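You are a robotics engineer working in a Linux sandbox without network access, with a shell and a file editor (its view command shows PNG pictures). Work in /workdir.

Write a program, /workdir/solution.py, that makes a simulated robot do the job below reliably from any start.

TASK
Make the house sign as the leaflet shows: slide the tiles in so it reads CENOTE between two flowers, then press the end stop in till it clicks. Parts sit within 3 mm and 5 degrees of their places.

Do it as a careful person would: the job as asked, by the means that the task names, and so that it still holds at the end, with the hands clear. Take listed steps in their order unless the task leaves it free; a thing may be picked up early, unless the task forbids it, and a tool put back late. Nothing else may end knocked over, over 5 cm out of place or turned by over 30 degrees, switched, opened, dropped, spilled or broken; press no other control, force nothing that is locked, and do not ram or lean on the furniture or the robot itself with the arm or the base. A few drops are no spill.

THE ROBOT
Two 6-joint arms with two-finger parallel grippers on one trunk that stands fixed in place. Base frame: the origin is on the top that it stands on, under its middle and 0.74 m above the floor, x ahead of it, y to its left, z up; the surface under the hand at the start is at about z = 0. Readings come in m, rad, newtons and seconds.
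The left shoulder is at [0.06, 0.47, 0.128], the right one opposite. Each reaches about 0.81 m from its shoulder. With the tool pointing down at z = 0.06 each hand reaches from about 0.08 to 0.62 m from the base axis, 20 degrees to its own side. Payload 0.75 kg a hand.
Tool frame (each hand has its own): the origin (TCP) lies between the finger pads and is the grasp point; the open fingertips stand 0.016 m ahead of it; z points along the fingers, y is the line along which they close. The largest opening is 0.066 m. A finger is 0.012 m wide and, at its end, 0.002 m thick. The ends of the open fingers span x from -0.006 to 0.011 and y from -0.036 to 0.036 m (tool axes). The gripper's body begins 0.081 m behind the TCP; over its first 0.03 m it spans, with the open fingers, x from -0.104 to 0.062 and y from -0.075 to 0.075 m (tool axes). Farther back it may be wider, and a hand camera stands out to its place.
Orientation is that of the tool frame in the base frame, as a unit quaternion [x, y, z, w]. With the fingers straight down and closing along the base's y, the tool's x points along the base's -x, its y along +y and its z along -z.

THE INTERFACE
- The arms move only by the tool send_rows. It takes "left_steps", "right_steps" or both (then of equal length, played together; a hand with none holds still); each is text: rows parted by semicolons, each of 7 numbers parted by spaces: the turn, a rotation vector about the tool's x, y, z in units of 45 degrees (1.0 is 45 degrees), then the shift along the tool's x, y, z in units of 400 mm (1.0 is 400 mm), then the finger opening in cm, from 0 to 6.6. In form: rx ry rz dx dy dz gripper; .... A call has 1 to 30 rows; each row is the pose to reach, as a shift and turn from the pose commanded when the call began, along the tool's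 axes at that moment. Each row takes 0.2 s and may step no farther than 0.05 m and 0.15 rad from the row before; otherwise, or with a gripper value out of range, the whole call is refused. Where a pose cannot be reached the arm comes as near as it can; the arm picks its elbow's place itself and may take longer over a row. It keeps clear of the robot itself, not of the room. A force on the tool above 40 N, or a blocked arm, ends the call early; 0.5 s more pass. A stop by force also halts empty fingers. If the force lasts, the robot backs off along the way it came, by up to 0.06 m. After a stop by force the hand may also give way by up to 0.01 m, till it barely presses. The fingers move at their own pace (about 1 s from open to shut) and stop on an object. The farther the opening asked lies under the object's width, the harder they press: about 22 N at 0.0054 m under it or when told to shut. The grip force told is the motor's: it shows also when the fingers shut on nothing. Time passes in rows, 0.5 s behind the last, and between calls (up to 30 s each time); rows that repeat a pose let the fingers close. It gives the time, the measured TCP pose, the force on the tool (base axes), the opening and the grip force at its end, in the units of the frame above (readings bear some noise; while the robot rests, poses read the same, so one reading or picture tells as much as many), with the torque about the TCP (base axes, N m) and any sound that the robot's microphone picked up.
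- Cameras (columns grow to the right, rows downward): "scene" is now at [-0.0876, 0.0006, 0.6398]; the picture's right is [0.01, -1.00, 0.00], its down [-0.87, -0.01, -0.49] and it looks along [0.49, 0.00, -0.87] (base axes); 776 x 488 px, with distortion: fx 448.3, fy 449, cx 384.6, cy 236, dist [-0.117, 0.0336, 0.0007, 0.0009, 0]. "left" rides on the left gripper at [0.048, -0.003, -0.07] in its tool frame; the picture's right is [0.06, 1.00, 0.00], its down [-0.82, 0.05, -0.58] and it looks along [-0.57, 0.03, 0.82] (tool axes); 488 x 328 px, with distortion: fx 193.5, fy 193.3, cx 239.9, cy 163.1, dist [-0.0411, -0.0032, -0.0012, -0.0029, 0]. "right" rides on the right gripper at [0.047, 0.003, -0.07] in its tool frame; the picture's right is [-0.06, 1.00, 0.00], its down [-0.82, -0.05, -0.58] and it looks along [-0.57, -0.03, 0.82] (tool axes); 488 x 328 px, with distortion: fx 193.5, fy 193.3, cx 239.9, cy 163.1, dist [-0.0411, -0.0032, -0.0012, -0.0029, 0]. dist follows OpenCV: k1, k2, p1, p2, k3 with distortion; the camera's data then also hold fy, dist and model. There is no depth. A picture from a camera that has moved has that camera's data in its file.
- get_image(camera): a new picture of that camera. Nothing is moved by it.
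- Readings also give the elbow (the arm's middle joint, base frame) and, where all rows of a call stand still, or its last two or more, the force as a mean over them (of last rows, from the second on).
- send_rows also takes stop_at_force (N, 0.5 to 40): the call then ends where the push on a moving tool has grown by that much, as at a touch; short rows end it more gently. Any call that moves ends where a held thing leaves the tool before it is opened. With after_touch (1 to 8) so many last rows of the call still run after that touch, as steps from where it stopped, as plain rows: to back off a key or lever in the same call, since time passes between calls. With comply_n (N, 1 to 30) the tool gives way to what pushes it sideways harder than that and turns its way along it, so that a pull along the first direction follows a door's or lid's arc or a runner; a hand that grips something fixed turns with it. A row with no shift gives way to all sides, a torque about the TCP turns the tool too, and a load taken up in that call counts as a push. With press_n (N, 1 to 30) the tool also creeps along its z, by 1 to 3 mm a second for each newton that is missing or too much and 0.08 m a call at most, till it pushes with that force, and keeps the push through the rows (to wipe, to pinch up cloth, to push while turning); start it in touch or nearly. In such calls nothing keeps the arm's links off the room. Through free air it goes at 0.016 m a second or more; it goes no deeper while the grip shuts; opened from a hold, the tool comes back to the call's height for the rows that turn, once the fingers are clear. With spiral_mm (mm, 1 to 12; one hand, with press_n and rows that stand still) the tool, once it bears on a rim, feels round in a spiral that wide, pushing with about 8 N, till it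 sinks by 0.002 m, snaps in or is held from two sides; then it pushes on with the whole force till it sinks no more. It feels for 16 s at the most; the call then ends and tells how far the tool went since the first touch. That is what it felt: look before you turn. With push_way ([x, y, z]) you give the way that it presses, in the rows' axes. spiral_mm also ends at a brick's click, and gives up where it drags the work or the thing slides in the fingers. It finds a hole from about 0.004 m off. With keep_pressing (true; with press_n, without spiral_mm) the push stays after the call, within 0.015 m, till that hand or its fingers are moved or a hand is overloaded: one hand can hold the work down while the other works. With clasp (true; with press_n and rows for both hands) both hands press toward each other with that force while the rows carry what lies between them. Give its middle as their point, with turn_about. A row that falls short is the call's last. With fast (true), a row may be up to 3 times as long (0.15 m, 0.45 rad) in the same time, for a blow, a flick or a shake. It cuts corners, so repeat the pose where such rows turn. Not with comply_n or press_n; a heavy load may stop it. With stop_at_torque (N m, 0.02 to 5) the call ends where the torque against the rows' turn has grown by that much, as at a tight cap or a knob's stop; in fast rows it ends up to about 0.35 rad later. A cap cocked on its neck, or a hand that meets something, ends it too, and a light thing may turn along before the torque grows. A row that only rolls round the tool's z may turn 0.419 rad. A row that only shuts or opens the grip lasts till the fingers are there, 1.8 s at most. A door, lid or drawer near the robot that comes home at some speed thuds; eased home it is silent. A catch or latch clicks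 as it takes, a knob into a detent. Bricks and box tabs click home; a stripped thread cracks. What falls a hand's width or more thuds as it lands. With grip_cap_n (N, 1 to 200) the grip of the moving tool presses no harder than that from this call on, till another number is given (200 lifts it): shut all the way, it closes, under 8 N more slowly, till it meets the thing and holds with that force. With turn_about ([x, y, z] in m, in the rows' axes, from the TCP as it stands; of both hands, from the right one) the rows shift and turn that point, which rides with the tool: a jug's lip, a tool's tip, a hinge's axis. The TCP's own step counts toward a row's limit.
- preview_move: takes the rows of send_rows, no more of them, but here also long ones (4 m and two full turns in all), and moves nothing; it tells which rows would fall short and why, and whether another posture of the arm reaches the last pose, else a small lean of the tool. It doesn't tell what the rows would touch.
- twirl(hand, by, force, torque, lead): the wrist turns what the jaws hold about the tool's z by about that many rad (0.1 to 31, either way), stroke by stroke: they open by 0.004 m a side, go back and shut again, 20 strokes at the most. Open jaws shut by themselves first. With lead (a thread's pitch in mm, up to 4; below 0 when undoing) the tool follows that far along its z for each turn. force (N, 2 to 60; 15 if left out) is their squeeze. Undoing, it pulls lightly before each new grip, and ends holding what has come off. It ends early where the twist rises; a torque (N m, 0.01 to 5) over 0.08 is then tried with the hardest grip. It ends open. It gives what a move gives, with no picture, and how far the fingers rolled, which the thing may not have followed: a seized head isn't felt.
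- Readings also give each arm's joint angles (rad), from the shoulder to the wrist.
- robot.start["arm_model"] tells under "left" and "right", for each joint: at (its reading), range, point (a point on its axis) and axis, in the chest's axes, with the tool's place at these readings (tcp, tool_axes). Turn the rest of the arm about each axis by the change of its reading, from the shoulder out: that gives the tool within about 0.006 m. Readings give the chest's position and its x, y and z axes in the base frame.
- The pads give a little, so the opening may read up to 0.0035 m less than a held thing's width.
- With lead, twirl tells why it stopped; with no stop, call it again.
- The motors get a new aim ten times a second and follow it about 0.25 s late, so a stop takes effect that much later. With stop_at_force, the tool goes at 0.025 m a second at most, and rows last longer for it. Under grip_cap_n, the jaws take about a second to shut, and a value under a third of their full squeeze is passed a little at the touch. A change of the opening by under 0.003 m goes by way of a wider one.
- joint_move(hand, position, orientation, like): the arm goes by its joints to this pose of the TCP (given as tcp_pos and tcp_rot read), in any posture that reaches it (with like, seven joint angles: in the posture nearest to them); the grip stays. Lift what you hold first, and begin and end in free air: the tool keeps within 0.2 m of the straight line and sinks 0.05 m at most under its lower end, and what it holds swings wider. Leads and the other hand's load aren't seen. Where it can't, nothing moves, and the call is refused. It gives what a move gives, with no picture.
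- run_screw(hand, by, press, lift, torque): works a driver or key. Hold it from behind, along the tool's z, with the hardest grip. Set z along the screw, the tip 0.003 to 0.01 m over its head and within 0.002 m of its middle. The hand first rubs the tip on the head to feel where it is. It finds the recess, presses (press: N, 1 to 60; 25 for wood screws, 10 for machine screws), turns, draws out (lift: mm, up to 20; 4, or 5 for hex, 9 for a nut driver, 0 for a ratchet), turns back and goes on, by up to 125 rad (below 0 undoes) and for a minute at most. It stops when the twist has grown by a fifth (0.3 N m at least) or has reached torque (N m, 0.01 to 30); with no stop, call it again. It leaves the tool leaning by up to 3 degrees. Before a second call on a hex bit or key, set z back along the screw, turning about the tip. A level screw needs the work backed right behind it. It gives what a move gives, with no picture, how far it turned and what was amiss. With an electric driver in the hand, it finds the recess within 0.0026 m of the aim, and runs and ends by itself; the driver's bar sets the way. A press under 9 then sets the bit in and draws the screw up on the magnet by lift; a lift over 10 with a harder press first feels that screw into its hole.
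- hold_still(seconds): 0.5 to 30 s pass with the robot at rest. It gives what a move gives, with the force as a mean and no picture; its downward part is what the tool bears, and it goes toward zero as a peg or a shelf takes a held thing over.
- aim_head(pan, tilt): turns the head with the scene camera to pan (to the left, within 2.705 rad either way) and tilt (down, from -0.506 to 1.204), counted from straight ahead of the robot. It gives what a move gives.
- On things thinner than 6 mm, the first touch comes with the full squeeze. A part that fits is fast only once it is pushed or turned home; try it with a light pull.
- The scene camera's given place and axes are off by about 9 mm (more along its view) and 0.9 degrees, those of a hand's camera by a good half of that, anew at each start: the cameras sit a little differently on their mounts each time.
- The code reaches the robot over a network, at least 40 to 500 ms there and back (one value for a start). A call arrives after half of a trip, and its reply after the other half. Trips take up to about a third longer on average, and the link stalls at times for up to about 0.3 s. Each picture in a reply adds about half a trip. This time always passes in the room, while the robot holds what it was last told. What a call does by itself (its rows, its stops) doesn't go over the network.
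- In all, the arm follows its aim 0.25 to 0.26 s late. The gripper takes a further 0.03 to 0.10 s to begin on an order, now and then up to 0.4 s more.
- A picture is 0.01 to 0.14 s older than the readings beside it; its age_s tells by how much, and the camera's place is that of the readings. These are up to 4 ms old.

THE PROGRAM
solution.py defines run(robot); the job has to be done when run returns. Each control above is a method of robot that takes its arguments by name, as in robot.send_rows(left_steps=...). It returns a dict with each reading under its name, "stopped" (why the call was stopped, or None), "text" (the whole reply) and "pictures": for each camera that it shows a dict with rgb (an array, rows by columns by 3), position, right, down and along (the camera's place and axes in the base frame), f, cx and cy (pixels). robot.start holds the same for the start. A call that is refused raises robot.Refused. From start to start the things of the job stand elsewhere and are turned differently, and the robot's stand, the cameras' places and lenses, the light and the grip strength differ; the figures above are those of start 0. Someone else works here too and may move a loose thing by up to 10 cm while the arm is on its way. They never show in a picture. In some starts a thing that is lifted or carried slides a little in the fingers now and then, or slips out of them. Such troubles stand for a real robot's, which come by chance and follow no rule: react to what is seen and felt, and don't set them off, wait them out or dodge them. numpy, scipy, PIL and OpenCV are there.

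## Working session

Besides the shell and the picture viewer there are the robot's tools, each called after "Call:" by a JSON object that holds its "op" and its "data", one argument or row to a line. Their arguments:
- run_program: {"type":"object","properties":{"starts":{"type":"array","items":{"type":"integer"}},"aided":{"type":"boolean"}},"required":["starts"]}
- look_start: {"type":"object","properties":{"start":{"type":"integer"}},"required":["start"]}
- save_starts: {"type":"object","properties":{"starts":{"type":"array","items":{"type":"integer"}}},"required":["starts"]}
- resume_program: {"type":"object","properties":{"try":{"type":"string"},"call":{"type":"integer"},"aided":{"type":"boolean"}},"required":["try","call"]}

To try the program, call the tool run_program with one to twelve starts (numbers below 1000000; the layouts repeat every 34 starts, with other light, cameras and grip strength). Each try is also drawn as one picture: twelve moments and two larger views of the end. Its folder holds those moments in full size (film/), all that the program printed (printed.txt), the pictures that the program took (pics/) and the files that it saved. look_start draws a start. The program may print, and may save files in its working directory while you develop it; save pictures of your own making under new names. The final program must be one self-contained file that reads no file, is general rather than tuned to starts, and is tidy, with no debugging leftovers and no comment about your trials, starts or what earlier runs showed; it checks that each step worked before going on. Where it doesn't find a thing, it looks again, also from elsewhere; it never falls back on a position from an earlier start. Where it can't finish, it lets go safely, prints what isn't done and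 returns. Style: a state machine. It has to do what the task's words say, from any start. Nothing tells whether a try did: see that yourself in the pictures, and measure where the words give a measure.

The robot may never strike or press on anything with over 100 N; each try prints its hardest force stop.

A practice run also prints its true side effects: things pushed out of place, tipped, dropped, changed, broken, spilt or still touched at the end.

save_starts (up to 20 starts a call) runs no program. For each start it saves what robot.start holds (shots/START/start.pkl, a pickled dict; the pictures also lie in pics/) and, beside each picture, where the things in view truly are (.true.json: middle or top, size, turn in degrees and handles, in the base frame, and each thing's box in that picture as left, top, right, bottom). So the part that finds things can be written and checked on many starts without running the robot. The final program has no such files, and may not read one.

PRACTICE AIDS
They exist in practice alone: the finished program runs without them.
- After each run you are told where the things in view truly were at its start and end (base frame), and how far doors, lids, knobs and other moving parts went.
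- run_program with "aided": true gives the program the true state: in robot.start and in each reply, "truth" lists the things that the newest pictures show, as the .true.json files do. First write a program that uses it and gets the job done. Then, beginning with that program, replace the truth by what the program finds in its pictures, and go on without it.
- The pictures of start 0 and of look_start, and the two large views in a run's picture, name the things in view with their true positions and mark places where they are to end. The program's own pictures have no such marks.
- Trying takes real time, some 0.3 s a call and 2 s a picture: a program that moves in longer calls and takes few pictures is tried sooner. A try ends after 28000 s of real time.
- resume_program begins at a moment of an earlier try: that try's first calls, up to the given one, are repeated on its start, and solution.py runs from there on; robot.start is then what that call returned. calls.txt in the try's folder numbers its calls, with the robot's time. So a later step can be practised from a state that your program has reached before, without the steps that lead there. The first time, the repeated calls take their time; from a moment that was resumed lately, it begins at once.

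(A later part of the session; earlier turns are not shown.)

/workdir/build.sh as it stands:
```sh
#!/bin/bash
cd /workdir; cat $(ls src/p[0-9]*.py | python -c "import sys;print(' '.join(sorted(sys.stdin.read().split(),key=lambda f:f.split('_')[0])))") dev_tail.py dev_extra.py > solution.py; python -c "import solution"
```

View /workdir/v/m.png

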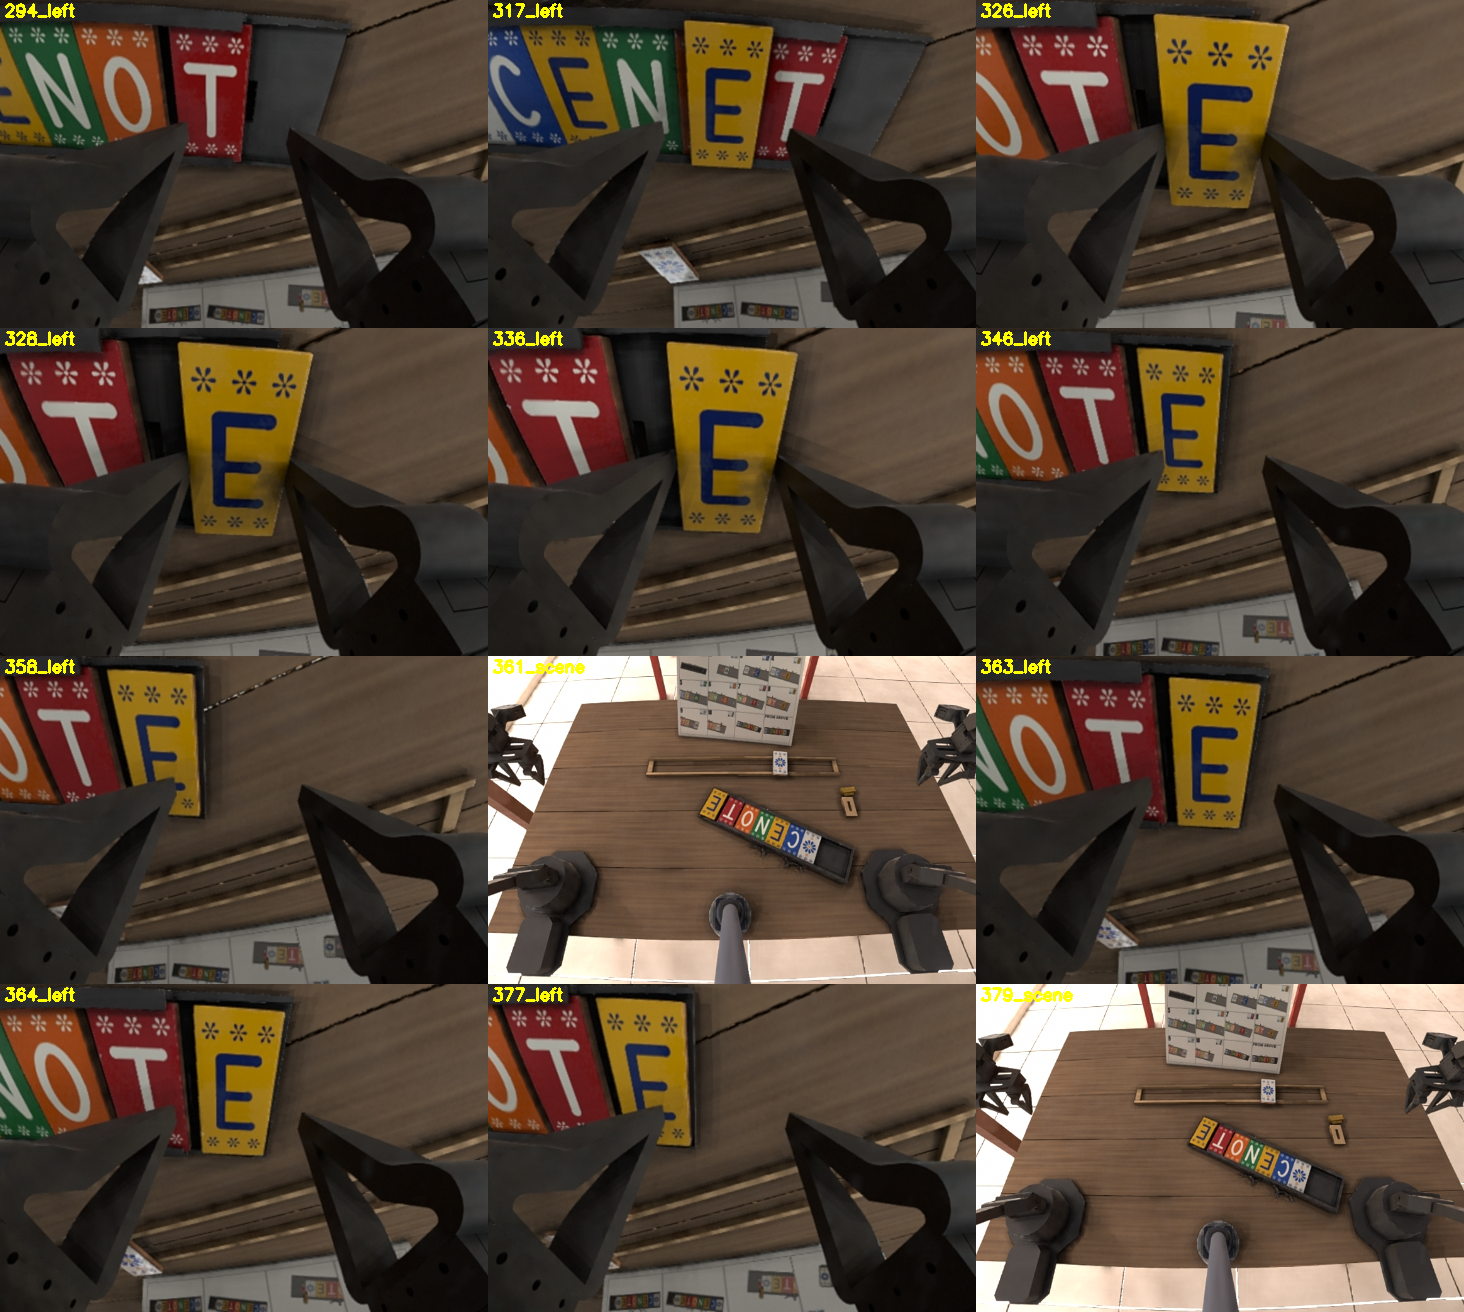

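```bash
cd /workdir && ./build.sh && cat src/p5_arm*.py | head -330
```

```text
# ---------------------------------------------------------------- one arm

DOWN = np.diag([-1.0, 1.0, -1.0])
WIDE_OPEN = 66 * MM


class Trouble(Exception):
    """A step did not work out."""


def about(axis, angle):
    return turn(np.eye(3)[axis] * angle)


def read_pose(reply, side):
    return pose(reply[side + "_tcp_pos"], Rotation.from_quat(reply[side + "_tcp_rot"]).as_matrix())


def downward(position, heading=0.0, pitch=0.0):
    """A tool pose with the fingers down; pitch swings them away from the camera's side."""
    return pose(position, about(2, heading) @ about(1, -pitch) @ DOWN)


def lean_and_heading(tool):
    axis = np.cross(-UP, tool[:3, 2])
    lean = axis * np.arccos(np.clip(-tool[2, 2], -1, 1)) / (np.linalg.norm(axis) + 1e-12)
    return lean, yaw_of(turn(-lean) @ tool[:3, :3] @ DOWN)


def tip_height(tool):
    """The height of the fingertips' lowest corner."""
    return apply(tool, TIP)[2] - abs(tool[2, 0]) * TIP_WIDTH / 2


def raised(tool, by):
    return shift(z=by) @ tool


class Linkage:
    """The arm's geometry: waist, shoulder, elbow, forearm roll, wrist pitch and wrist roll."""

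    def __init__(self, start, side):
        model = start["arm_model"][side]
        shoulder, elbow, wrist = np.array(model["point"])[[1, 3, 5]]
        self.shoulder = shoulder + start["chest position"]
        self.upper, self.fore = np.linalg.norm(elbow - shoulder), np.linalg.norm(wrist - elbow)
        self.hand = np.linalg.norm(model["tcp"] - wrist)
        moving = [0, 1, 3, 4, 5, 6]
        self.low, self.high = np.array(model["range"])[moving].T
        bent = self.angles(read_pose(start, side))[1] - model["at"][1]
        self.low[1:5] = self.low[1] + bent, 0.2, -1.9, 0.2
        self.high[1:4] = self.high[1] + bent, self.high[2] - bent, 1.9

    def tool(self, q):
        upper, fore = about(2, q[0]) @ about(1, q[1]), about(2, q[0]) @ about(1, q[1] + q[2])
        hand = fore @ about(2, q[3]) @ about(1, q[4]) @ about(2, q[5])
        return pose(self.shoulder + self.upper * upper[:, 2] + self.fore * fore[:, 2] + self.hand * hand[:, 2], hand)

    def angles(self, tool):
        x, y, z = wrist = tool[:3, 3] - self.hand * tool[:3, 2] - self.shoulder
        bend = np.arccos(np.clip((wrist @ wrist - self.upper ** 2 - self.fore ** 2) / (2 * self.upper * self.fore), -1, 1))
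        lean = np.arctan2(np.hypot(x, y), z) - np.arctan2(self.fore * np.sin(bend), self.upper + self.fore * np.cos(bend))
        waist = np.arctan2(y, x)
        rest = (about(2, waist) @ about(1, lean + bend)).T @ tool[:3, :3]
        return np.array([waist, lean, bend, np.arctan2(rest[1, 2], rest[0, 2]), np.arccos(np.clip(rest[2, 2], -1, 1)),
                         np.arctan2(rest[2, 1], -rest[2, 0])])

    def leeway(self, q):
        return min((q - self.low).min(), (self.high - q).min())

    def sag(self, q):
        """How far the arm's weight turns each soft joint past its command."""
        roll, wrist = (100 * (self.tool(q - 0.01 * np.eye(6)[joint]) - self.tool(q))[2, 3] for joint in (3, 4))
        fore = self.fore * np.sin(q[1] + q[2])
        reach = self.upper * np.sin(q[1]) + fore
        return np.array([0, 54.5 * reach + 14 * wrist, 22 * fore + 9 * wrist, 38 * roll, 18 * wrist, 0]) / 1000


class Drive:
    """Moves the tool along true paths, leading each joint by what its friction takes."""

    def __init__(self, robot, side):
        self.robot, self.side = robot, side
        self.links = Linkage(robot.start, side)
        self.offsets = np.zeros(6)
        self.aim = None
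        self.asked_opening = WIDE_OPEN
        self.heard_click = False
        self.take(robot.start)

    def take(self, reply):
        self.reply = reply
        self.read = read_pose(reply, self.side)
        self.q = self.links.angles(self.read)
        self.tool = self.links.tool(self.q + self.offsets)
        self.opening = reply[self.side + "_finger_gap"]
        self.upthrust = reply[self.side + "_force"][2]
        self.heard_click |= any(sound in str(reply.get("heard")) for sound in ("click", "snap"))

    def joints_for(self, tool):
        return self.links.angles(tool) - self.offsets

    def leeway(self, tool):
        q = self.joints_for(tool)
        return min(self.links.leeway(q), self.links.leeway(q + self.offsets))

    def band(self, q):
        """The leads of command over reading between which each joint stays still."""
        sag = self.links.sag(q)
        middle = np.array([0, 2.4, 0.4, 0, -0.6, 0.1]) / 1000 - sag
        play = np.array([2.7, 5.2, 3.4, 2.2, 3.0, 3.2]) / 1000 + 0.58 * np.abs(sag)
        return np.array([middle - play, middle + play])

    def anchor(self):
        """Commands the present pose outright, so that later rows start from a known command."""
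        aim = self.links.tool(self.q + self.band(self.q).mean(0))
        self.take(self.robot.joint_move(hand=self.side, position=aim[:3, 3].tolist(), like=self.reply[self.side + "_joint angles"],
                                        orientation=Rotation.from_matrix(aim[:3, :3]).as_quat().tolist()))
        self.aim = aim

    def play(self, steps, **options):
        """Sends rows (shift, turn) from the commanded pose, which is unknown until the caller sets it again."""
        text = ";".join(" ".join(f"{v:.6f}" for v in (*step[3:] / (45 * DEG), *step[:3] / 0.4, 100 * self.asked_opening))
                        for step in steps)
        self.aim = None
        self.take(self.robot.send_rows(**{self.side + "_steps": text}, **options))

    def withdraw(self):
        """Lifts the tool into free air from a commanded pose that is not known."""
        self.play([np.r_[self.read[2, :3] * height, 0, 0, 0] for height in (0.01, 0.025, 0.045)])
        self.anchor()

    def send(self, aims):
        """Plays commanded poses as rows, with more rows where a step is too long."""
        rows, last = [], self.aim
        for aim in aims:
            step = step_between(last, aim)
            count = int(max(np.linalg.norm(step[:3]) / 0.049, np.linalg.norm(step[3:]) / 0.147)) + 1
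            rows += [nudged(last, step * k / count) for k in range(1, count)] + [aim]
            last = aim
        while rows:
            steps = [step_between(self.aim, row) for row in rows[:30]]
            steps = steps[:next((k for k, step in enumerate(steps) if np.linalg.norm(step[3:]) > 2.95), None)]
            self.play(steps)
            if self.reply["stopped"] or "out of reach" in self.reply["text"]:
                raise Trouble(f"the {self.side} arm stopped short ({self.reply['stopped'] or 'out of reach'})")
            self.aim, rows = rows[len(steps) - 1], rows[len(steps):]

    def follow(self, tools):
        """Runs through true poses, one a row, and ends with no pull on any joint."""
        path = [self.q] + [self.joints_for(tool) for tool in tools]
        ways, still = [np.zeros(6)], path[0].copy()
        for q in path[1:]:
            moved = np.abs(q - still) > 0.0008
            ways.append(np.where(moved, np.sign(q - still), ways[-1]))
            still[moved] = q[moved]
        commands = []
        for q, way in zip(path + path[-1:] * 2, [ways[1], *ways[1:], ways[-1], 0]):
            low, high = self.band(q)
            commands.append(self.links.tool(q + (low + high + way * (high - low)) / 2))
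        self.send(commands)

    def line(self, start, goal, speed=1.0, ending=0.08):
        """Poses along a straight way, turning the way round that the wrist allows, and slow at both ends."""
        (lean, heading), (end_lean, end_heading) = lean_and_heading(start), lean_and_heading(goal)
        joints = self.joints_for(goal) - self.joints_for(start)
        swing = joints[0] - joints[5] + wrapped(end_heading - heading - joints[0] + joints[5])
        way = goal[:3, 3] - start[:3, 3]
        size = max(np.linalg.norm(way) / 0.04, np.hypot(swing, np.linalg.norm(end_lean - lean)) / 0.125) / speed + 1e-6
        for count in range(1, 400):
            pace = np.minimum(1, np.minimum(0.5 * np.arange(1, count + 1), ending * 2.5 ** np.arange(count)[::-1]))
            if pace.sum() >= size:
                break
        return [pose(start[:3, 3] + f * way, turn(lean + f * (end_lean - lean)) @ about(2, heading + f * swing) @ DOWN)
                for f in np.cumsum(pace) / pace.sum()]

    def route(self, goals, speed=1.0):
        tools = [self.tool]
        for number, goal in enumerate(goals, 1):
            tools += self.line(tools[-1], goal, speed, 0.08 if number == len(goals) else 0.4)
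        return tools[1:]

    def move(self, *goals, speed=1.0):
        tools = self.route(goals, speed)
        if min(map(self.leeway, tools)) < min(0, self.leeway(self.tool)) - 0.04:
            raise Trouble(f"the {self.side} arm cannot reach that far")
        self.follow(tools)

    def settle(self, goal, level=0.6 * MM, height=1.2 * MM, tries=3):
        """Corrects until the fingertips are this near their place."""
        for _ in range(tries):
            miss = apply(goal, TIP) - apply(self.tool, TIP)
            if np.linalg.norm(miss[:2]) < level and abs(miss[2]) < height:
                return
            self.move(goal)

    def lower(self, goal, heights):
        """Comes down on a pose by stages, till the tool bears on something."""
        for height in heights:
            self.move(raised(goal, height), speed=0.5)
            if self.upthrust > 6 or self.tool[2, 3] > goal[2, 3] + height + 3 * MM:
                return

    def grip(self, opening):
        """Takes any push off the tool, then opens or shuts the fingers."""
        if self.aim is None:
            self.asked_opening = opening
            return self.play([np.zeros(6)])
        rest = self.links.tool(self.q + self.band(self.q).mean(0))
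        if np.linalg.norm(step_between(self.aim, rest)[:3]) > 1.5 * MM:
            self.send([rest])
        self.asked_opening = opening
        self.send([self.aim])
```

Call:
{"op": "run_program", "data": {
  "starts": [10210],
  "aided": true
}}

```text
start 10210: the program ran to its end; ended at 985 s after 410 calls; force stops 0; side effects: none; picture: runs/020_start10210/film.png
truly, at the start (base frame, m): iron sign frame middle [0.224, -0.091, 0.01], turned 64.0 degrees; flower tile middle [0.458, -0.174, 0.016], turned -96.0 degrees; letter tile middle [0.447, 0.057, 0.016], turned -88.0 degrees; letter tile middle [0.455, -0.337, 0.016], turned 86.0 degrees; letter tile middle [0.449, 0.239, 0.016], turned -88.0 degrees; letter tile middle [0.447, -0.077, 0.016], turned -90.0 degrees; letter tile middle [0.459, 0.167, 0.016], turned 94.0 degrees; letter tile middle [0.455, -0.01, 0.016], turned -90.0 degrees; flower tile middle [0.458, -0.266, 0.016], turned -92.0 degrees; end stop middle [0.355, -0.391, 0.007], turned 158.0 degrees; leaflet middle [0.667, -0.031, 0.133], turned -97.0 degrees
truly, at the end (base frame, m): iron sign frame middle [0.225, -0.092, 0.01], turned 64.0 degrees; flower tile middle [0.297, 0.026, 0.014], turned 64.0 degrees; letter tile middle [0.169, -0.233, 0.014], turned 64.0 degrees; letter tile middle [0.275, -0.017, 0.014], turned 64.0 degrees; letter tile middle [0.211, -0.146, 0.014], turned 64.0 degrees; letter tile middle [0.233, -0.103, 0.014], turned 64.0 degrees; letter tile middle [0.254, -0.06, 0.014], turned 64.0 degrees; letter tile middle [0.19, -0.189, 0.014], turned 64.0 degrees; flower tile middle [0.148, -0.276, 0.014], turned 64.0 degrees; end stop middle [0.312, 0.055, 0.015], turned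 64.0 degrees
pass_tile: the right arm stopped short (stopped in row 23 (right hand): the held thing left the tool; the commanded pose is now the measured one)
pass_tile: the right arm stopped short (stopped in row 10 (right hand): the held thing left the tool; the commanded pose is now the measured one)
lay_tile: the left arm stopped short (stopped in row 11 (left hand): the held thing left the tool; the commanded pose is now the measured one)
pass_tile: the right arm stopped short (stopped in row 9 (right hand): the held thing left the tool; the commanded pose is now the measured one)
Done: the sign reads CENOTE between two flowers and the end stop has clicked home.
```

```bash
cd /workdir && ls runs/020_start10210/ | head -20 && grep -n -E "^(== (lay_tile|slide_tile|push_tile)|plan|laid|down|shove|in channel|held|above|refined|landmark)" runs/020_start10210/notes.txt | cut -c1-170 | sed -n 1,175p
```

```text
calls.txt
film
film.png
log.pkl
moves.pkl
notes.txt
pics
printed.txt
solution.py
views.pkl
```

```bash
cd /workdir && cat src/p6_hand*.py && cat src/p25_fingers*.py && cat stats.py
```

```text
# ---------------------------------------------------------------- a hand with its camera, among obstacles

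HAND_POINTS = MM * np.array(
    [(x, side * y, z) for side in (1, -1) for x, y, z in (
        (4, 38, 16), (20, 62, -36), (-28, 50, -56), (35, 76, -81), (-35, 76, -81), (35, 76, -115), (-35, 76, -115),
        (64, 21, -58), (-104, 25, -95), (-104, 25, -145), (45, 35, -200), (-45, 35, -200))])
POLE_RADIUS, FOOT_RADIUS, FOOT_HEIGHT = 0.025, 0.065, 0.16
# The robot keeps these balls on the hand (middle, radius) off a box in the arm's foot, given for the left arm.
GUARD_BALLS = MM * np.array([(x, side * y, z, radius) for side in (1, -1) for x, y, z, radius in (
    (-2, 41, 7, 104), (27, 64, -35, 93), (-5, 0, -117, 91), (83, 0, -82, 65), (-13, 28, -74, 140))])
GUARD_BOX, GUARD_SIZE = flat_pose(-28 * MM, 29 * MM, 0, 0.2), np.array([40, 48, 40]) * MM


class Hand(Drive):
    def __init__(self, robot, side):
        super().__init__(robot, side)
        self.mount = None
        self.leaflet = None
        self.home = downward((0.26, 1.06 * self.links.shoulder[1], 0.2))

    def picture(self):
        return View(self.robot.get_image(camera=self.side)["pictures"][self.side])

    def look(self):
        view = self.picture()
        view.pose = self.tool @ self.mount
        hide_fingers(view, self.tool, self.opening)
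        return view

    def find_mount(self):
        """Measures where the camera sits against the fingers, from their outline before the bright floor."""
        for heading, pitch in ((0, 40), (25, 50), (0, 25), (45, 35)):
            self.move(downward(self.home[:3, 3] + (0.08, 0, 0.05), heading * DEG * np.sign(self.home[1, 3]), pitch * DEG))
            views, openings = [], []
            for opening in (WIDE_OPEN, 30 * MM):
                self.grip(opening)
                views.append(self.picture())
                views[-1].pose = inverse(self.read) @ views[-1].pose
                openings.append(self.opening)
            self.asked_opening = WIDE_OPEN
            fingers, share = fit_fingers(views, openings)
            note(self.side, "mount", share, step_between(np.eye(4), fingers) / U6)  # DEV
            if share > 0.75:
                self.mount = inverse(fingers) @ views[0].pose
                return
        raise Trouble(f"the {self.side} camera does not make out its fingers")

    def clearance(self, tool, load=()):
        """How far the hand and its load keep from the leaflet, the camera's pole and the arm's own foot."""
        points = apply(tool, np.vstack([HAND_POINTS, *load]))
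        from_foot = np.linalg.norm(points[:, :2] - self.links.shoulder[:2], axis=1) - FOOT_RADIUS
        least = min(np.linalg.norm(points[:, :2], axis=1).min() - POLE_RADIUS,
                    np.maximum(from_foot, points[:, 2] - FOOT_HEIGHT).min(), self.guard_margin(tool))
        if self.leaflet is not None:
            x, y, z = apply(inverse(self.leaflet), points).T
            least = min(least, np.max([z * np.sin(LEAFLET_LEAN) - x * np.cos(LEAFLET_LEAN), abs(y) - LEAFLET_WIDTH / 2,
                                       z - LEAFLET_HEIGHT], 0).min())
        return least

    def guard_margin(self, tool):
        """How far a pose lies from those that the robot refuses as too near its own foot."""
        if gap(tool, pose(self.links.shoulder)) > 0.3:
            return np.inf
        balls = apply(self.links.tool(self.joints_for(tool)), GUARD_BALLS[:, :3]) - self.links.shoulder * (1, 1, 0)
        balls = apply(inverse(GUARD_BOX), balls * (1, np.sign(self.links.shoulder[1]), 1))
        return (np.linalg.norm(np.maximum(np.abs(balls) - GUARD_SIZE, 0), axis=1) - GUARD_BALLS[:, 3]).min()

    def strain(self, *tools):
        """Nothing for poses with room to spare, more as they near a limit, infinite where they cannot be taken."""
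        leeway, clearance = min(map(self.leeway, tools)), min(map(self.clearance, tools))
        if leeway < 0.04 or clearance < 3 * MM:
            return np.inf
        return 10 * max(0, 0.3 - leeway) + 200 * max(0, 20 * MM - clearance)

    def at_height(self, tool, height):
        """The pose drawn back along the fingers until their tips are at least this high, and kept within reach."""
        tool = tool @ shift(z=min(0, (height - apply(tool, TIP)[2]) / tool[2, 2]))
        inward = (self.links.shoulder - tool[:3, 3]) * (1, 1, 0)
        for _ in range(12):
            if self.joints_for(tool)[2] > 0.25:
                break
            tool = pose(5 * MM * inward / np.linalg.norm(inward)) @ tool
        return tool

    def travel(self, goal, height, load=()):
        """Goes up, across at that height and down to the goal, by a detour where the way is tight."""
        first, last = self.at_height(self.tool, height), self.at_height(goal, height)
        wanted = min(15 * MM, self.clearance(first, load) - 2 * MM, self.clearance(last, load) - 2 * MM)

        def aside(tool, by):
            middle = np.array([0.27, 0.6 * self.links.shoulder[1], tool[2, 3]]) - tool[:3, 3]
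            middle[1] *= tool[0, 3] < 0.27
            return pose(middle * min(1, by / (np.linalg.norm(middle) + 1e-9))) @ tool

        best = None
        for early, late in sorted(itertools.product((0, 0.04, 0.08, 0.14), repeat=2), key=sum):
            goals = [self.tool]
            for tool in (first, aside(first, early), aside(last, late), last):
                if np.linalg.norm(step_between(goals[-1], tool)) > 3 * MM and np.linalg.norm(step_between(goal, tool)) > 3 * MM:
                    goals.append(tool)
            tools = self.route(goals[1:] + [goal])
            room = min(self.clearance(tool, load) for tool in tools) - (min(map(self.leeway, tools)) < -0.03)
            if best is None or room > best[0]:
                best = room, goals[1:] + [goal]
            if room >= wanted:
                break
        self.move(*best[1])


def calibrate(scene, tiles, looks):
    """Finds the arms' joint offsets, the scene camera's true pose and the tiles' places from all sightings.

    A look is (hand, joint angles, {tile's number: its pose in the camera's axes}); the scene's has no hand.
    Gives the offsets by hand, the step that corrects the scene camera, and the tiles' poses.
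    """
    hands = list(dict.fromkeys(hand for hand, _, _ in looks if hand))
    blocks = ([np.array([1, 2, 2, 2.5, 2.5, 3]) * DEG] * len(hands) + [(0.008, 0.008, 0.014, *[0.9 * DEG] * 3)]
              + [(0.1, 0.1, 0.1, 1, 1, 1)] * len(tiles) + [(*[0.5 * MM] * 3, *[0.2 * DEG] * 3)] * len(looks))
    spread = np.concatenate(blocks)
    near = [any(hand and number in seen for hand, _, seen in looks) for number in range(len(tiles))]

    def unpack(x):
        x = (x * spread).reshape(-1, 6)
        return (dict(zip(hands, x)), x[len(hands)], [nudged(t, step) for t, step in zip(tiles, x[len(hands) + 1:])], x[-len(looks):])

    def corners(tile):
        points = apply(tile, tile_corners())
        return (points[:, :2] / points[:, 2:]).ravel()

    def misses(x, levels):
        offsets, correction, places, wobbles = unpack(x)
        groups = []
        for (hand, q, seen), wobble in zip(looks, wobbles):
            camera = nudged(hand.links.tool(q + offsets[hand]), wobble) @ hand.mount if hand else nudged(scene, correction)
            groups += [(corners(inverse(camera) @ places[number]) - corners(tile)) / (0.002 if hand else 0.0008)
                       for number, tile in seen.items()]
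        for place, level in zip(places, levels):
            lie = np.array([place[2, 3] - (level or 17 * MM), place[0, 2], place[1, 2]])
            groups.append(lie / ((0.5 * MM, 0.4 * DEG, 0.4 * DEG) if level else (5 * MM, 4 * DEG, 4 * DEG)))
        return groups

    x, levels = np.zeros(len(spread)), [None] * len(tiles)
    for tolerance in (100, 20, 6, 3, 2, 2, 2):
        if tolerance <= 3:
            places = unpack(x)[2]
            flat = [seen and tilt_of(place) < 3 * DEG for place, seen in zip(places, near)]
            rack = np.median([place[2, 3] for place, is_flat in zip(places, flat) if is_flat] or [0])
            levels = [is_flat and (RACK_FACE if place[2, 3] > rack - 6 * MM else TILE_THICKNESS) for place, is_flat in zip(places, flat)]
        groups = misses(x, levels)
        weights = np.concatenate([np.full(len(g), 1 / (1 + np.mean(g ** 2) / tolerance ** 2)) for g in groups])
        rest = np.concatenate(groups)
        slopes = np.stack([np.concatenate(misses(x + 1e-5 * step, levels)) - rest for step in np.eye(len(x))], 1) / 1e-5
        x -= np.linalg.solve((slopes.T * weights) @ slopes + np.eye(len(x)), (slopes.T * weights) @ rest + x)
    note("calibration", np.array([np.sqrt(np.mean(g ** 2)) for g in misses(x, levels)]), levels)  # DEV
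    return unpack(x)[:3]

# ---------------------------------------------------------------- the fingers in a hand's camera

# Corners of one finger's outline in tool axes, y counted from its pad: tip (two), knuckle, root.
TIP_NEAR, TIP_FAR = np.array([8.73, 0.61, 15.25]) * MM, np.array([-0.98, 0.12, 14.15]) * MM
KNUCKLE, ROOT = np.array([18.8, 23.4, -35.9]) * MM, np.array([-26.5, 7.3, -56.0]) * MM
TIP, TIP_WIDTH = np.array([3.9, 0, 14.0]) * MM, 12 * MM


def finger_outline(opening):
    """Sample points and their ways; the finger lies to the right of each, as seen in the picture."""
    parts = []
    for a, b, first, last, count in ((TIP_NEAR, KNUCKLE, 0.04, 0.7, 22), (TIP_FAR, TIP_NEAR, 0.2, 0.8, 4),
                                     (ROOT, TIP_FAR, 0.05, 0.97, 25)):
        points = a + (b - a) * np.linspace(first, last, count)[:, None] + (0, opening / 2, 0)
        ways = np.tile((b - a) / np.linalg.norm(b - a), (count, 1))
        parts += [(points, ways), (points * (1, -1, 1), ways * (-1, 1, -1))]
    return [np.concatenate(part) for part in zip(*parts)]


def fit_fingers(views, openings):
    """Where the fingers are against their reading, for views whose poses are in tool axes.

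    Gives that pose and the share of the outline that was found on it.
    """
    outlines = [finger_outline(opening) for opening in openings]
    images = [-np.sqrt(view.rgb.max(2)) for view in views]
    steps = np.arange(-16, 16.1, 2) * MM
    shifts = np.stack(np.meshgrid(steps, steps[3:-3], steps), -1).reshape(-1, 1, 3)
    score = 0
    for view, image, (points, ways) in zip(views, images, outlines):
        normals = seek_edges(view, image, points, ways, 1)[0]
        pixels, smooth = view.project(points + shifts), blurred(image, 1.5)
        inner, outer = (cv2.remap(smooth, np.float32(pixels + side * normals), None, cv2.INTER_LINEAR,
                                  borderMode=cv2.BORDER_REPLICATE) for side in (4, -4))
        score = score + np.clip(inner - outer, -1.5, 1.5).mean(1)
    fingers = pose(shifts[np.argmax(score), 0])
    stiffness = np.diag(1 / np.r_[[5 * MM] * 3, [0.3 * DEG] * 3] ** 2)
    for reach in (9, 6, 4, 2, 2):
        rows = []
        for view, image, (points, ways) in zip(views, images, outlines):
            normals, offsets, rises = seek_edges(view, image, apply(fingers, points), ways @ fingers[:3, :3].T, reach)
            rows.append((edge_slopes(view, fingers, points, normals), offsets, np.clip(rises / 0.35, 0, 1) ** 2))
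        slopes, offsets, weights = (np.concatenate(part) for part in zip(*rows))
        fingers = nudged(fingers, robust_step(slopes, offsets, 0.15 * weights, max(0.5, reach / 4), stiffness,
                                              step_between(fingers, np.eye(4))))
    return fingers, np.mean((np.abs(offsets) < 0.8) & (weights > 0.3))


def hide(view, corners, margin):
    """Marks what lies behind a body with these corners as not in plain view."""
    outline = cv2.convexHull(np.round(view.project(corners)).astype(np.int32))
    cv2.fillPoly(view.clear, [outline], 0)
    cv2.polylines(view.clear, [outline], True, 0, 2 * margin + 1)


def hide_fingers(view, tool, opening):
    height, width = view.clear.shape
    corners = np.array([TIP_NEAR + 0.72 * (KNUCKLE - TIP_NEAR), TIP_NEAR, TIP_FAR, ROOT]) + (0, opening / 2, 0)
    for side in (1, -1):
        pixels = view.project(apply(tool, corners * (1, side, 1)))
        border = width / 2 * (1 + 1.2 * side)
        rest = [(pixels[-1, 0], 1.2 * height), (border, 1.2 * height), (border, pixels[0, 1] - 12)]
        outline = np.round(np.vstack([pixels, rest])).astype(np.int32)
        cv2.fillPoly(view.clear, [outline], 0)
        cv2.polylines(view.clear, [outline], True, 0, 5)

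import sys,re,glob,numpy as np
np.set_printoptions(precision=2,suppress=True,linewidth=200)
for key in ('grasp miss','above','down','laid','in channel'):
    R=[]
    for f in glob.glob(f'runs/{sys.argv[1]}_start*/notes.txt'):
        st=''
        for l in open(f):
            if '== ' in l: st=l.split()[2]
            m=re.match(r'\[\d+\] '+key+r' \[([^\]]*)\]',l)
            if m and st in('fetch_tile','lay_tile','push_tile'): R.append([float(x) for x in m[1].split()])
    R=np.array(R); print(key,len(R),'\n p2 ',np.percentile(R,2,0),'\n p50',np.median(R,0),'\n p98',np.percentile(R,98,0))
```

```bash
cd /workdir && grep -E "\] (== (lay_tile|slide_tile|push_tile)|plan|laid|down|shove|in channel|above|refined|landmark|TROUBLE)" runs/020_start10210/notes.txt | cut -c1-190 | tail -125; head -5 runs/020_start10210/notes.txt | cut -c1-200; grep -n "offsets" runs/020_start10210/notes.txt
```

```text
[96] laid [ 0.06 -1.61  0.68 -0.83 -0.   -0.1 ] tip [41.87 -0.74  0.57]
[96] == slide_tile 1 left 225.10
[97] shove 0.00 0.24 -2.13 [8.1, -10.4, -1.0]
[99] shove 0.33 0.90 -0.52 [4.6, -6.1, 0.7]
[100] shove 0.67 1.50 0.81 [7.7, -10.0, 2.2]
[101] shove 1.00 1.76 0.54 [1.6, -0.5, -1.2]
[102] == push_tile 1 left 240.30
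[103] in channel [-28.32   0.46  -0.18  -0.66   0.47  -0.14]
[103] plan E 3.19 left [  25.05   -0.   -178.25] False
[111] == lay_tile 2 left 256.50
[114] landmark 0.99 [-0.52  0.65 -0.94  0.    0.    0.43]
[116] refined [ 0.08  0.32  0.15  0.    0.   -0.08]
[119] above [ 0.29 -0.52  8.02 -0.21 -0.15 -0.09]
[121] down [-0.01 -1.07  3.84 -0.18  0.22 -0.15] 1.40
[124] laid [ 0.42 -1.43  1.25  0.37  1.43 -0.21] tip [42.62 -0.24  3.41]
[124] == slide_tile 2 left 280.60
[125] shove 0.00 0.23 0.29 [7.7, -9.1, -0.9]
[126] shove 0.33 1.44 0.38 [1.6, -1.0, -0.8]
[127] shove 0.67 1.25 0.69 [3.6, -3.1, 0.2]
[128] shove 1.00 1.12 2.47 [-8.4, 17.0, -2.5]
[129] == push_tile 2 left 294.00
[130] in channel [-29.26   0.33  -0.3    0.63   0.47  -0.32]
[130] plan N 0.60 left [0. 0. 0.] False
[135] == lay_tile 3 left 304.00
[138] landmark 0.95 [-0.1   0.22 -1.28  0.    0.    0.  ]
[140] refined [-0.01  0.53  0.12  0.    0.   -0.09]
[141] above [ 0.09 -0.16  8.3   0.07 -0.04  0.11]
[144] down [-0.11 -0.91  1.86 -0.48  0.3  -0.  ] 1.60
[147] laid [-0.35 -1.25  0.83 -0.93 -0.25 -0.13] tip [41.37 -2.87  0.32]
[147] == slide_tile 3 left 328.20
[148] shove 0.00 -0.06 -2.46 [-5.3, 6.7, -3.3]
[151] shove 0.33 1.11 -0.35 [3.7, -2.9, 0.3]
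[152] shove 0.67 0.44 0.48 [0.9, 0.6, -1.1]
[153] shove 1.00 1.84 1.09 [5.0, -8.5, 0.6]
[154] == push_tile 3 left 345.40
[155] in channel [-29.76  -0.13   0.2   -1.31  -0.84   0.36]
[155] plan O 3.61 right [0. 0. 0.] True
[162] TROUBLE the right arm stopped short (stopped in row 23 (right hand): the held thing left the tool; the commanded pose is now the measured one)
[167] plan O 4.28 right [0. 0. 0.] True
[172] TROUBLE the right arm stopped short (stopped in row 10 (right hand): the held thing left the tool; the commanded pose is now the measured one)
[177] plan O 1.82 left [ -12.56    0.   -179.56] False
[183] == lay_tile 4 left 440.00
[185] landmark 1.00 [ 0.29 -0.16 -2.39  0.    0.   -0.1 ]
[187] refined [-0.27  0.44  0.1   0.    0.    0.01]
[189] above [ 0.22 -0.23  7.21  0.13  0.02 -0.01]
[192] down [-0.23 -0.98  2.04 -0.21  0.4  -0.18] 0.90
[195] laid [ 0.   -0.93  2.01 -0.12  0.41 -0.51] tip [42.68  0.77  3.08]
[195] == slide_tile 4 left 461.00
[196] shove 0.00 1.01 -2.18 [-1.7, 1.2, -2.7]
[198] shove 0.33 1.76 -0.57 [-2.1, 4.9, -1.3]
[199] shove 0.67 2.45 -0.74 [0.1, 1.7, -3.2]
[200] shove 1.00 2.89 -0.32 [1.3, -2.8, 0.2]
[201] == push_tile 4 left 476.50
[202] in channel [-28.35  -0.7   -0.17  -0.24   0.36  -0.41]
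[202] plan T 0.17 left [  -0.   -0. -180.] False
[207] == lay_tile 5 left 487.10
[209] landmark 0.99 [ 0.72  1.55 -0.61  0.    0.   -0.07]
[211] refined [-0.06 -1.04  0.03  0.    0.    0.12]
[214] above [ 1.67 -0.03  5.8   0.23 -0.03  0.06]
[217] down [ 1.12 -0.74  2.2  -0.07  0.25 -0.17] 10.20
[220] laid [ 1.02 -0.81  1.56  0.17  0.06 -0.21] tip [42.6  -2.24  1.34]
[220] == slide_tile 5 left 508.20
[221] shove 0.00 -0.15 -2.96 [4.9, -4.7, -0.7]
[224] shove 0.33 1.34 -0.75 [0.0, 1.0, -0.9]
[225] shove 0.67 3.65 -0.64 [3.7, -4.1, -0.7]
[226] shove 1.00 2.66 -0.61 [-3.5, 8.7, -3.1]
[227] == push_tile 5 left 525.60
[228] in channel [-27.44  -0.64  -0.04  -0.19   1.47  -0.19]
[228] plan E 3.40 right [  -0.   -0. -180.] True
[237] refined [-0.24 -0.19 -0.04  0.    0.   -0.02]
[239] above [ 0.13  0.31  7.19 -0.13 -0.13  0.08]
[242] down [ 0.72  0.25  1.11 -0.02 -0.1  -0.05] 1.10
[245] laid [ 0.67  0.35  1.06 -0.35  0.49 -0.01] tip [-76.3    0.79  17.73]
[246] plan E 0.16 left [  -0.   -0. -180.] False
[251] == lay_tile 6 left 578.50
[252] TROUBLE the left arm stopped short (stopped in row 11 (left hand): the held thing left the tool; the commanded pose is now the measured one)
[257] plan E 0.45 left [  -0.   -0. -180.] False
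[261] == lay_tile 6 left 613.80
[263] landmark 0.99 [ 1.36  0.59 -1.29  0.    0.    0.47]
[265] refined [-0.26  0.18  0.2   0.    0.   -0.02]
[266] above [ 0.13 -0.25  9.1   0.19 -0.08  0.19]
[268] down [ 0.07 -0.27  3.11 -0.06 -0.02  0.05] -0.10
[271] laid [-0.68 -1.12  0.61 -0.14  0.1   0.03] tip [41.94 -3.32  1.35]
[271] == slide_tile 6 left 629.40
[272] shove 0.00 0.18 0.11 [-6.5, 9.0, -3.3]
[273] shove 0.33 1.76 0.12 [1.2, 0.5, 0.1]
[274] shove 0.67 3.05 0.93 [-4.9, 9.0, -3.8]
[275] shove 1.00 3.10 1.05 [0.1, 2.1, -1.1]
[276] == push_tile 6 left 643.00
[277] in channel [-27.75  -0.54   0.29   0.46  -0.35  -0.1 ]
[277] plan * 3.60 right [0. 0. 0.] True
[284] TROUBLE the right arm stopped short (stopped in row 9 (right hand): the held thing left the tool; the commanded pose is now the measured one)
[289] plan * 3.76 right [0. 0. 0.] True
[297] refined [-0.32  0.52 -0.57  0.    0.   -0.02]
[298] above [-0.1  -0.33  8.75  0.02  0.06  0.05]
[301] down [ 0.16 -0.7  -1.35 -0.1   0.03  0.13] -1.50
[303] laid [ 0.11 -0.63 -2.44 -0.43 -0.    0.18] tip [-77.41  -1.07   8.89]
[304] plan * 0.40 left [  -0.   -0. -180.] False
[311] == lay_tile 7 left 737.50
[313] landmark 0.91 [ 1.27  0.56 -0.33  0.    0.    0.45]
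[315] refined [-0.07  0.26 -0.12  0.    0.    0.04]
[318] above [-0.1  -1.09  9.36 -0.16  0.21  0.07]
[321] down [-0.27 -1.73  0.9  -0.24  0.07 -0.15] 1.80
[324] laid [-0.39 -1.83  0.45  0.16 -0.25 -0.31] tip [41.56 -5.66  2.71]
[324] == slide_tile 7 left 758.60
[325] shove 0.00 -0.36 -3.27 [0.7, -1.7, -3.5]
[328] shove 0.33 1.17 -0.10 [3.1, -3.0, 1.0]
[329] shove 0.67 4.30 -0.10 [-0.4, 5.9, -3.4]
[330] shove 1.00 3.94 0.62 [-4.7, 11.8, -3.7]
[331] == push_tile 7 left 776.00
[332] in channel [-13.31   0.07   0.03   0.19   0.5    0.38]
[337] shove 0.00 -0.71 -1.25 [-0.3, -0.6, -1.9]
[339] shove 0.50 -0.84 -0.44 [1.0, -1.4, -0.6]
[340] shove 1.00 3.60 -0.44 [0.0, 6.6, -1.5]
[344] in channel [-32.91  -0.37   0.65  -0.31  -0.17  -0.08]
[348] plan stop 12.48 right 1 90.00 8 [160.    12.     7.   -46.72  80.93  46.72]
[360] down [ 2.99 -0.54 -0.57 -0.12 -0.02 -0.09]
[364] plan stop 7.99 left 1 50.00 19 [ 160.   12.   17.   -0.   -0. -120.]
[379] down [-0.33  1.3  -2.06 -0.33 -0.15  0.29]
[384] plan stop 0.34 left 0 0.00 2 [ 308.6    58.58   20.38   -0.     -0.   -115.84]
[394] landmark 0.81 [2.06 1.52 0.33 0.   0.   0.12]
[396] refined [-0.01 -0.13  0.03  0.    0.    0.06]
[400] above [ 0.62 -1.7  11.02 -0.05  0.33  0.26]
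[402] down [-1.28 -3.15  6.23 -0.43  0.45 -0.11]
[409] landmark 0.71 [-1.04 -2.84  1.84  0.    0.   -0.3 ]
[0] == prepare 0 None None
[6] left mount 0.97 [-2.32 -0.75  8.35  0.23  0.06  0.2 ]
[14] right mount 0.97 [-0.8  -2.15 -2.92  0.22  0.09 -0.23]
[15] == calibrate 0 None 26.80
[19] spot C 1.00 1.00 [ 5.65  0.48  2.38 -0.77 -1.22  1.38]
25:[34] offsets [array([ 0.18, -0.39,  1.05,  0.12, -0.43,  1.57]), array([-0.01, -0.02,  0.06,  1.29, -1.02,  4.36])] [-1.87 -6.27  1.07 -0.6   0.18 -0.11]
```

```bash
cd /workdir && cat > solution.py <<'EOF'
import pickle
def run(robot):
    a = robot.get_image(camera="left")
    pickle.dump((dict(robot.start), dict(a)), open("moment.pkl", "wb"))
    print(robot.start["text"][:900])
EOF
```

```text
(no output)
```

Call:
{"op": "resume_program", "data": {
  "try": "019_start10210",
  "call": 297,
  "aided": true
}}

```text
start 10210: the program ran to its end; ended at 661 s after 1 calls; force stops 0; side effects: none; picture: runs/021_start10210/film.png
truly, at the start (base frame, m): iron sign frame middle [0.224, -0.091, 0.01], turned 64.0 degrees; flower tile middle [0.458, -0.174, 0.016], turned -96.0 degrees; letter tile middle [0.447, 0.057, 0.016], turned -88.0 degrees; letter tile middle [0.455, -0.337, 0.016], turned 86.0 degrees; letter tile middle [0.449, 0.239, 0.016], turned -88.0 degrees; letter tile middle [0.447, -0.077, 0.016], turned -90.0 degrees; letter tile middle [0.459, 0.167, 0.016], turned 94.0 degrees; letter tile middle [0.455, -0.01, 0.016], turned -90.0 degrees; flower tile middle [0.458, -0.266, 0.016], turned -92.0 degrees; end stop middle [0.355, -0.391, 0.007], turned 158.0 degrees; leaflet middle [0.667, -0.031, 0.133], turned -97.0 degrees
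truly, at the end (base frame, m): iron sign frame middle [0.223, -0.093, 0.01], turned 64.0 degrees; flower tile middle [0.458, -0.174, 0.016], turned -96.0 degrees; letter tile middle [0.209, -0.15, 0.014], turned 64.0 degrees; letter tile middle [0.33, 0.093, 0.014], turned 64.0 degrees; letter tile middle [0.252, -0.065, 0.014], turned 64.0 degrees; letter tile middle [0.273, -0.021, 0.014], turned 64.0 degrees; letter tile middle [0.298, 0.029, 0.014], turned 64.0 degrees; letter tile middle [0.23, -0.108, 0.014], turned 64.0 degrees; flower tile middle [0.187, -0.194, 0.014], turned 64.0 degrees; end stop middle [0.355, -0.391, 0.007], turned 158.0 degrees; leaflet middle [0.667, -0.031, 0.133], turned -97.0 degrees
time_s: 660.5
left_tcp_pos: [0.3313, 0.0916, 0.0274]
left_tcp_rot: [0.204, 0.979, 0.005, -0.001]
left_force: [-0.5, 1.0, 0.8]
left_moment: [0.35, 0.16, 0.01]
left_finger_gap: 0.0533
left_gripper_force: 0.1
left_joint angles: [0.951, 0.51, 0.0, 1.524, -0.005, 1.117, 0.541]
left_elbow: [0.1744, 0.3102, 0.3601]
right_tcp_pos: [0.2583, -0.5033, 0.201]
right_tcp_rot: [-0.04, 0.999, -0.011, -0.007]
right_force: [0.9, -0.1, 0.5]
right_moment: [0.0, 0.02, 0.0]
right_finger_gap: 0.057
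right_gripper_force: 0.0
right_joint angles: [-0.143, -0.515, 0.0, 2.145, -0.024, 1.524, -0.222]
right_elbow: [-0.0384, -0.4545, 0.417]
left joints allow a turn about the tool's z of: [3.491, -2.443]
chest position: [-0.0, 0.0001, 0.1278]
chest axes: [[1.0, 0.0, 0.0], [0.0, 1.0, 0.0], [0.0, 0.0, 1.0]]
head pan, tilt: [0.0, 1.049]
```

Call:
{"op": "resume_program", "data": {
  "try": "019_start10210",
  "call": 298,
  "aided": true
}}

```text
start 10210: the program ran to its end; ended at 664 s after 1 calls; force stops 0; side effects: sign frame is still touched; picture: runs/022_start10210/film.png
truly, at the start (base frame, m): iron sign frame middle [0.224, -0.091, 0.01], turned 64.0 degrees; flower tile middle [0.458, -0.174, 0.016], turned -96.0 degrees; letter tile middle [0.447, 0.057, 0.016], turned -88.0 degrees; letter tile middle [0.455, -0.337, 0.016], turned 86.0 degrees; letter tile middle [0.449, 0.239, 0.016], turned -88.0 degrees; letter tile middle [0.447, -0.077, 0.016], turned -90.0 degrees; letter tile middle [0.459, 0.167, 0.016], turned 94.0 degrees; letter tile middle [0.455, -0.01, 0.016], turned -90.0 degrees; flower tile middle [0.458, -0.266, 0.016], turned -92.0 degrees; end stop middle [0.355, -0.391, 0.007], turned 158.0 degrees; leaflet middle [0.667, -0.031, 0.133], turned -97.0 degrees
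truly, at the end (base frame, m): iron sign frame middle [0.223, -0.093, 0.01], turned 64.0 degrees; flower tile middle [0.458, -0.174, 0.016], turned -96.0 degrees; letter tile middle [0.209, -0.151, 0.014], turned 64.0 degrees; letter tile middle [0.323, 0.079, 0.014], turned 64.0 degrees; letter tile middle [0.252, -0.065, 0.014], turned 64.0 degrees; letter tile middle [0.273, -0.022, 0.014], turned 64.0 degrees; letter tile middle [0.297, 0.027, 0.014], turned 64.0 degrees; letter tile middle [0.23, -0.108, 0.014], turned 64.0 degrees; flower tile middle [0.187, -0.194, 0.014], turned 64.0 degrees; end stop middle [0.355, -0.391, 0.007], turned 158.0 degrees; leaflet middle [0.667, -0.031, 0.133], turned -97.0 degrees
time_s: 663.2
left_tcp_pos: [0.326, 0.0732, 0.0261]
left_tcp_rot: [0.202, 0.979, 0.008, -0.002]
left_force: [6.2, -2.2, 0.8]
left_moment: [0.34, 0.27, 0.06]
left_finger_gap: 0.0527
left_gripper_force: 0.1
left_joint angles: [0.984, 0.553, 0.0, 1.45, -0.01, 1.152, 0.579]
left_elbow: [0.1744, 0.2982, 0.3511]
right_tcp_pos: [0.2583, -0.5033, 0.2011]
right_tcp_rot: [-0.04, 0.999, -0.011, -0.007]
right_force: [0.9, 0.0, 0.5]
right_moment: [0.0, 0.02, 0.0]
right_finger_gap: 0.057
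right_gripper_force: 0.0
right_joint angles: [-0.143, -0.517, 0.0, 2.145, -0.024, 1.524, -0.222]
right_elbow: [-0.0384, -0.4545, 0.417]
left joints allow a turn about the tool's z of: [3.491, -2.443]
chest position: [-0.0, 0.0001, 0.1278]
chest axes: [[1.0, 0.0, 0.0], [0.0, 1.0, 0.0], [0.0, 0.0, 1.0]]
head pan, tilt: [0.0, 1.049]
```

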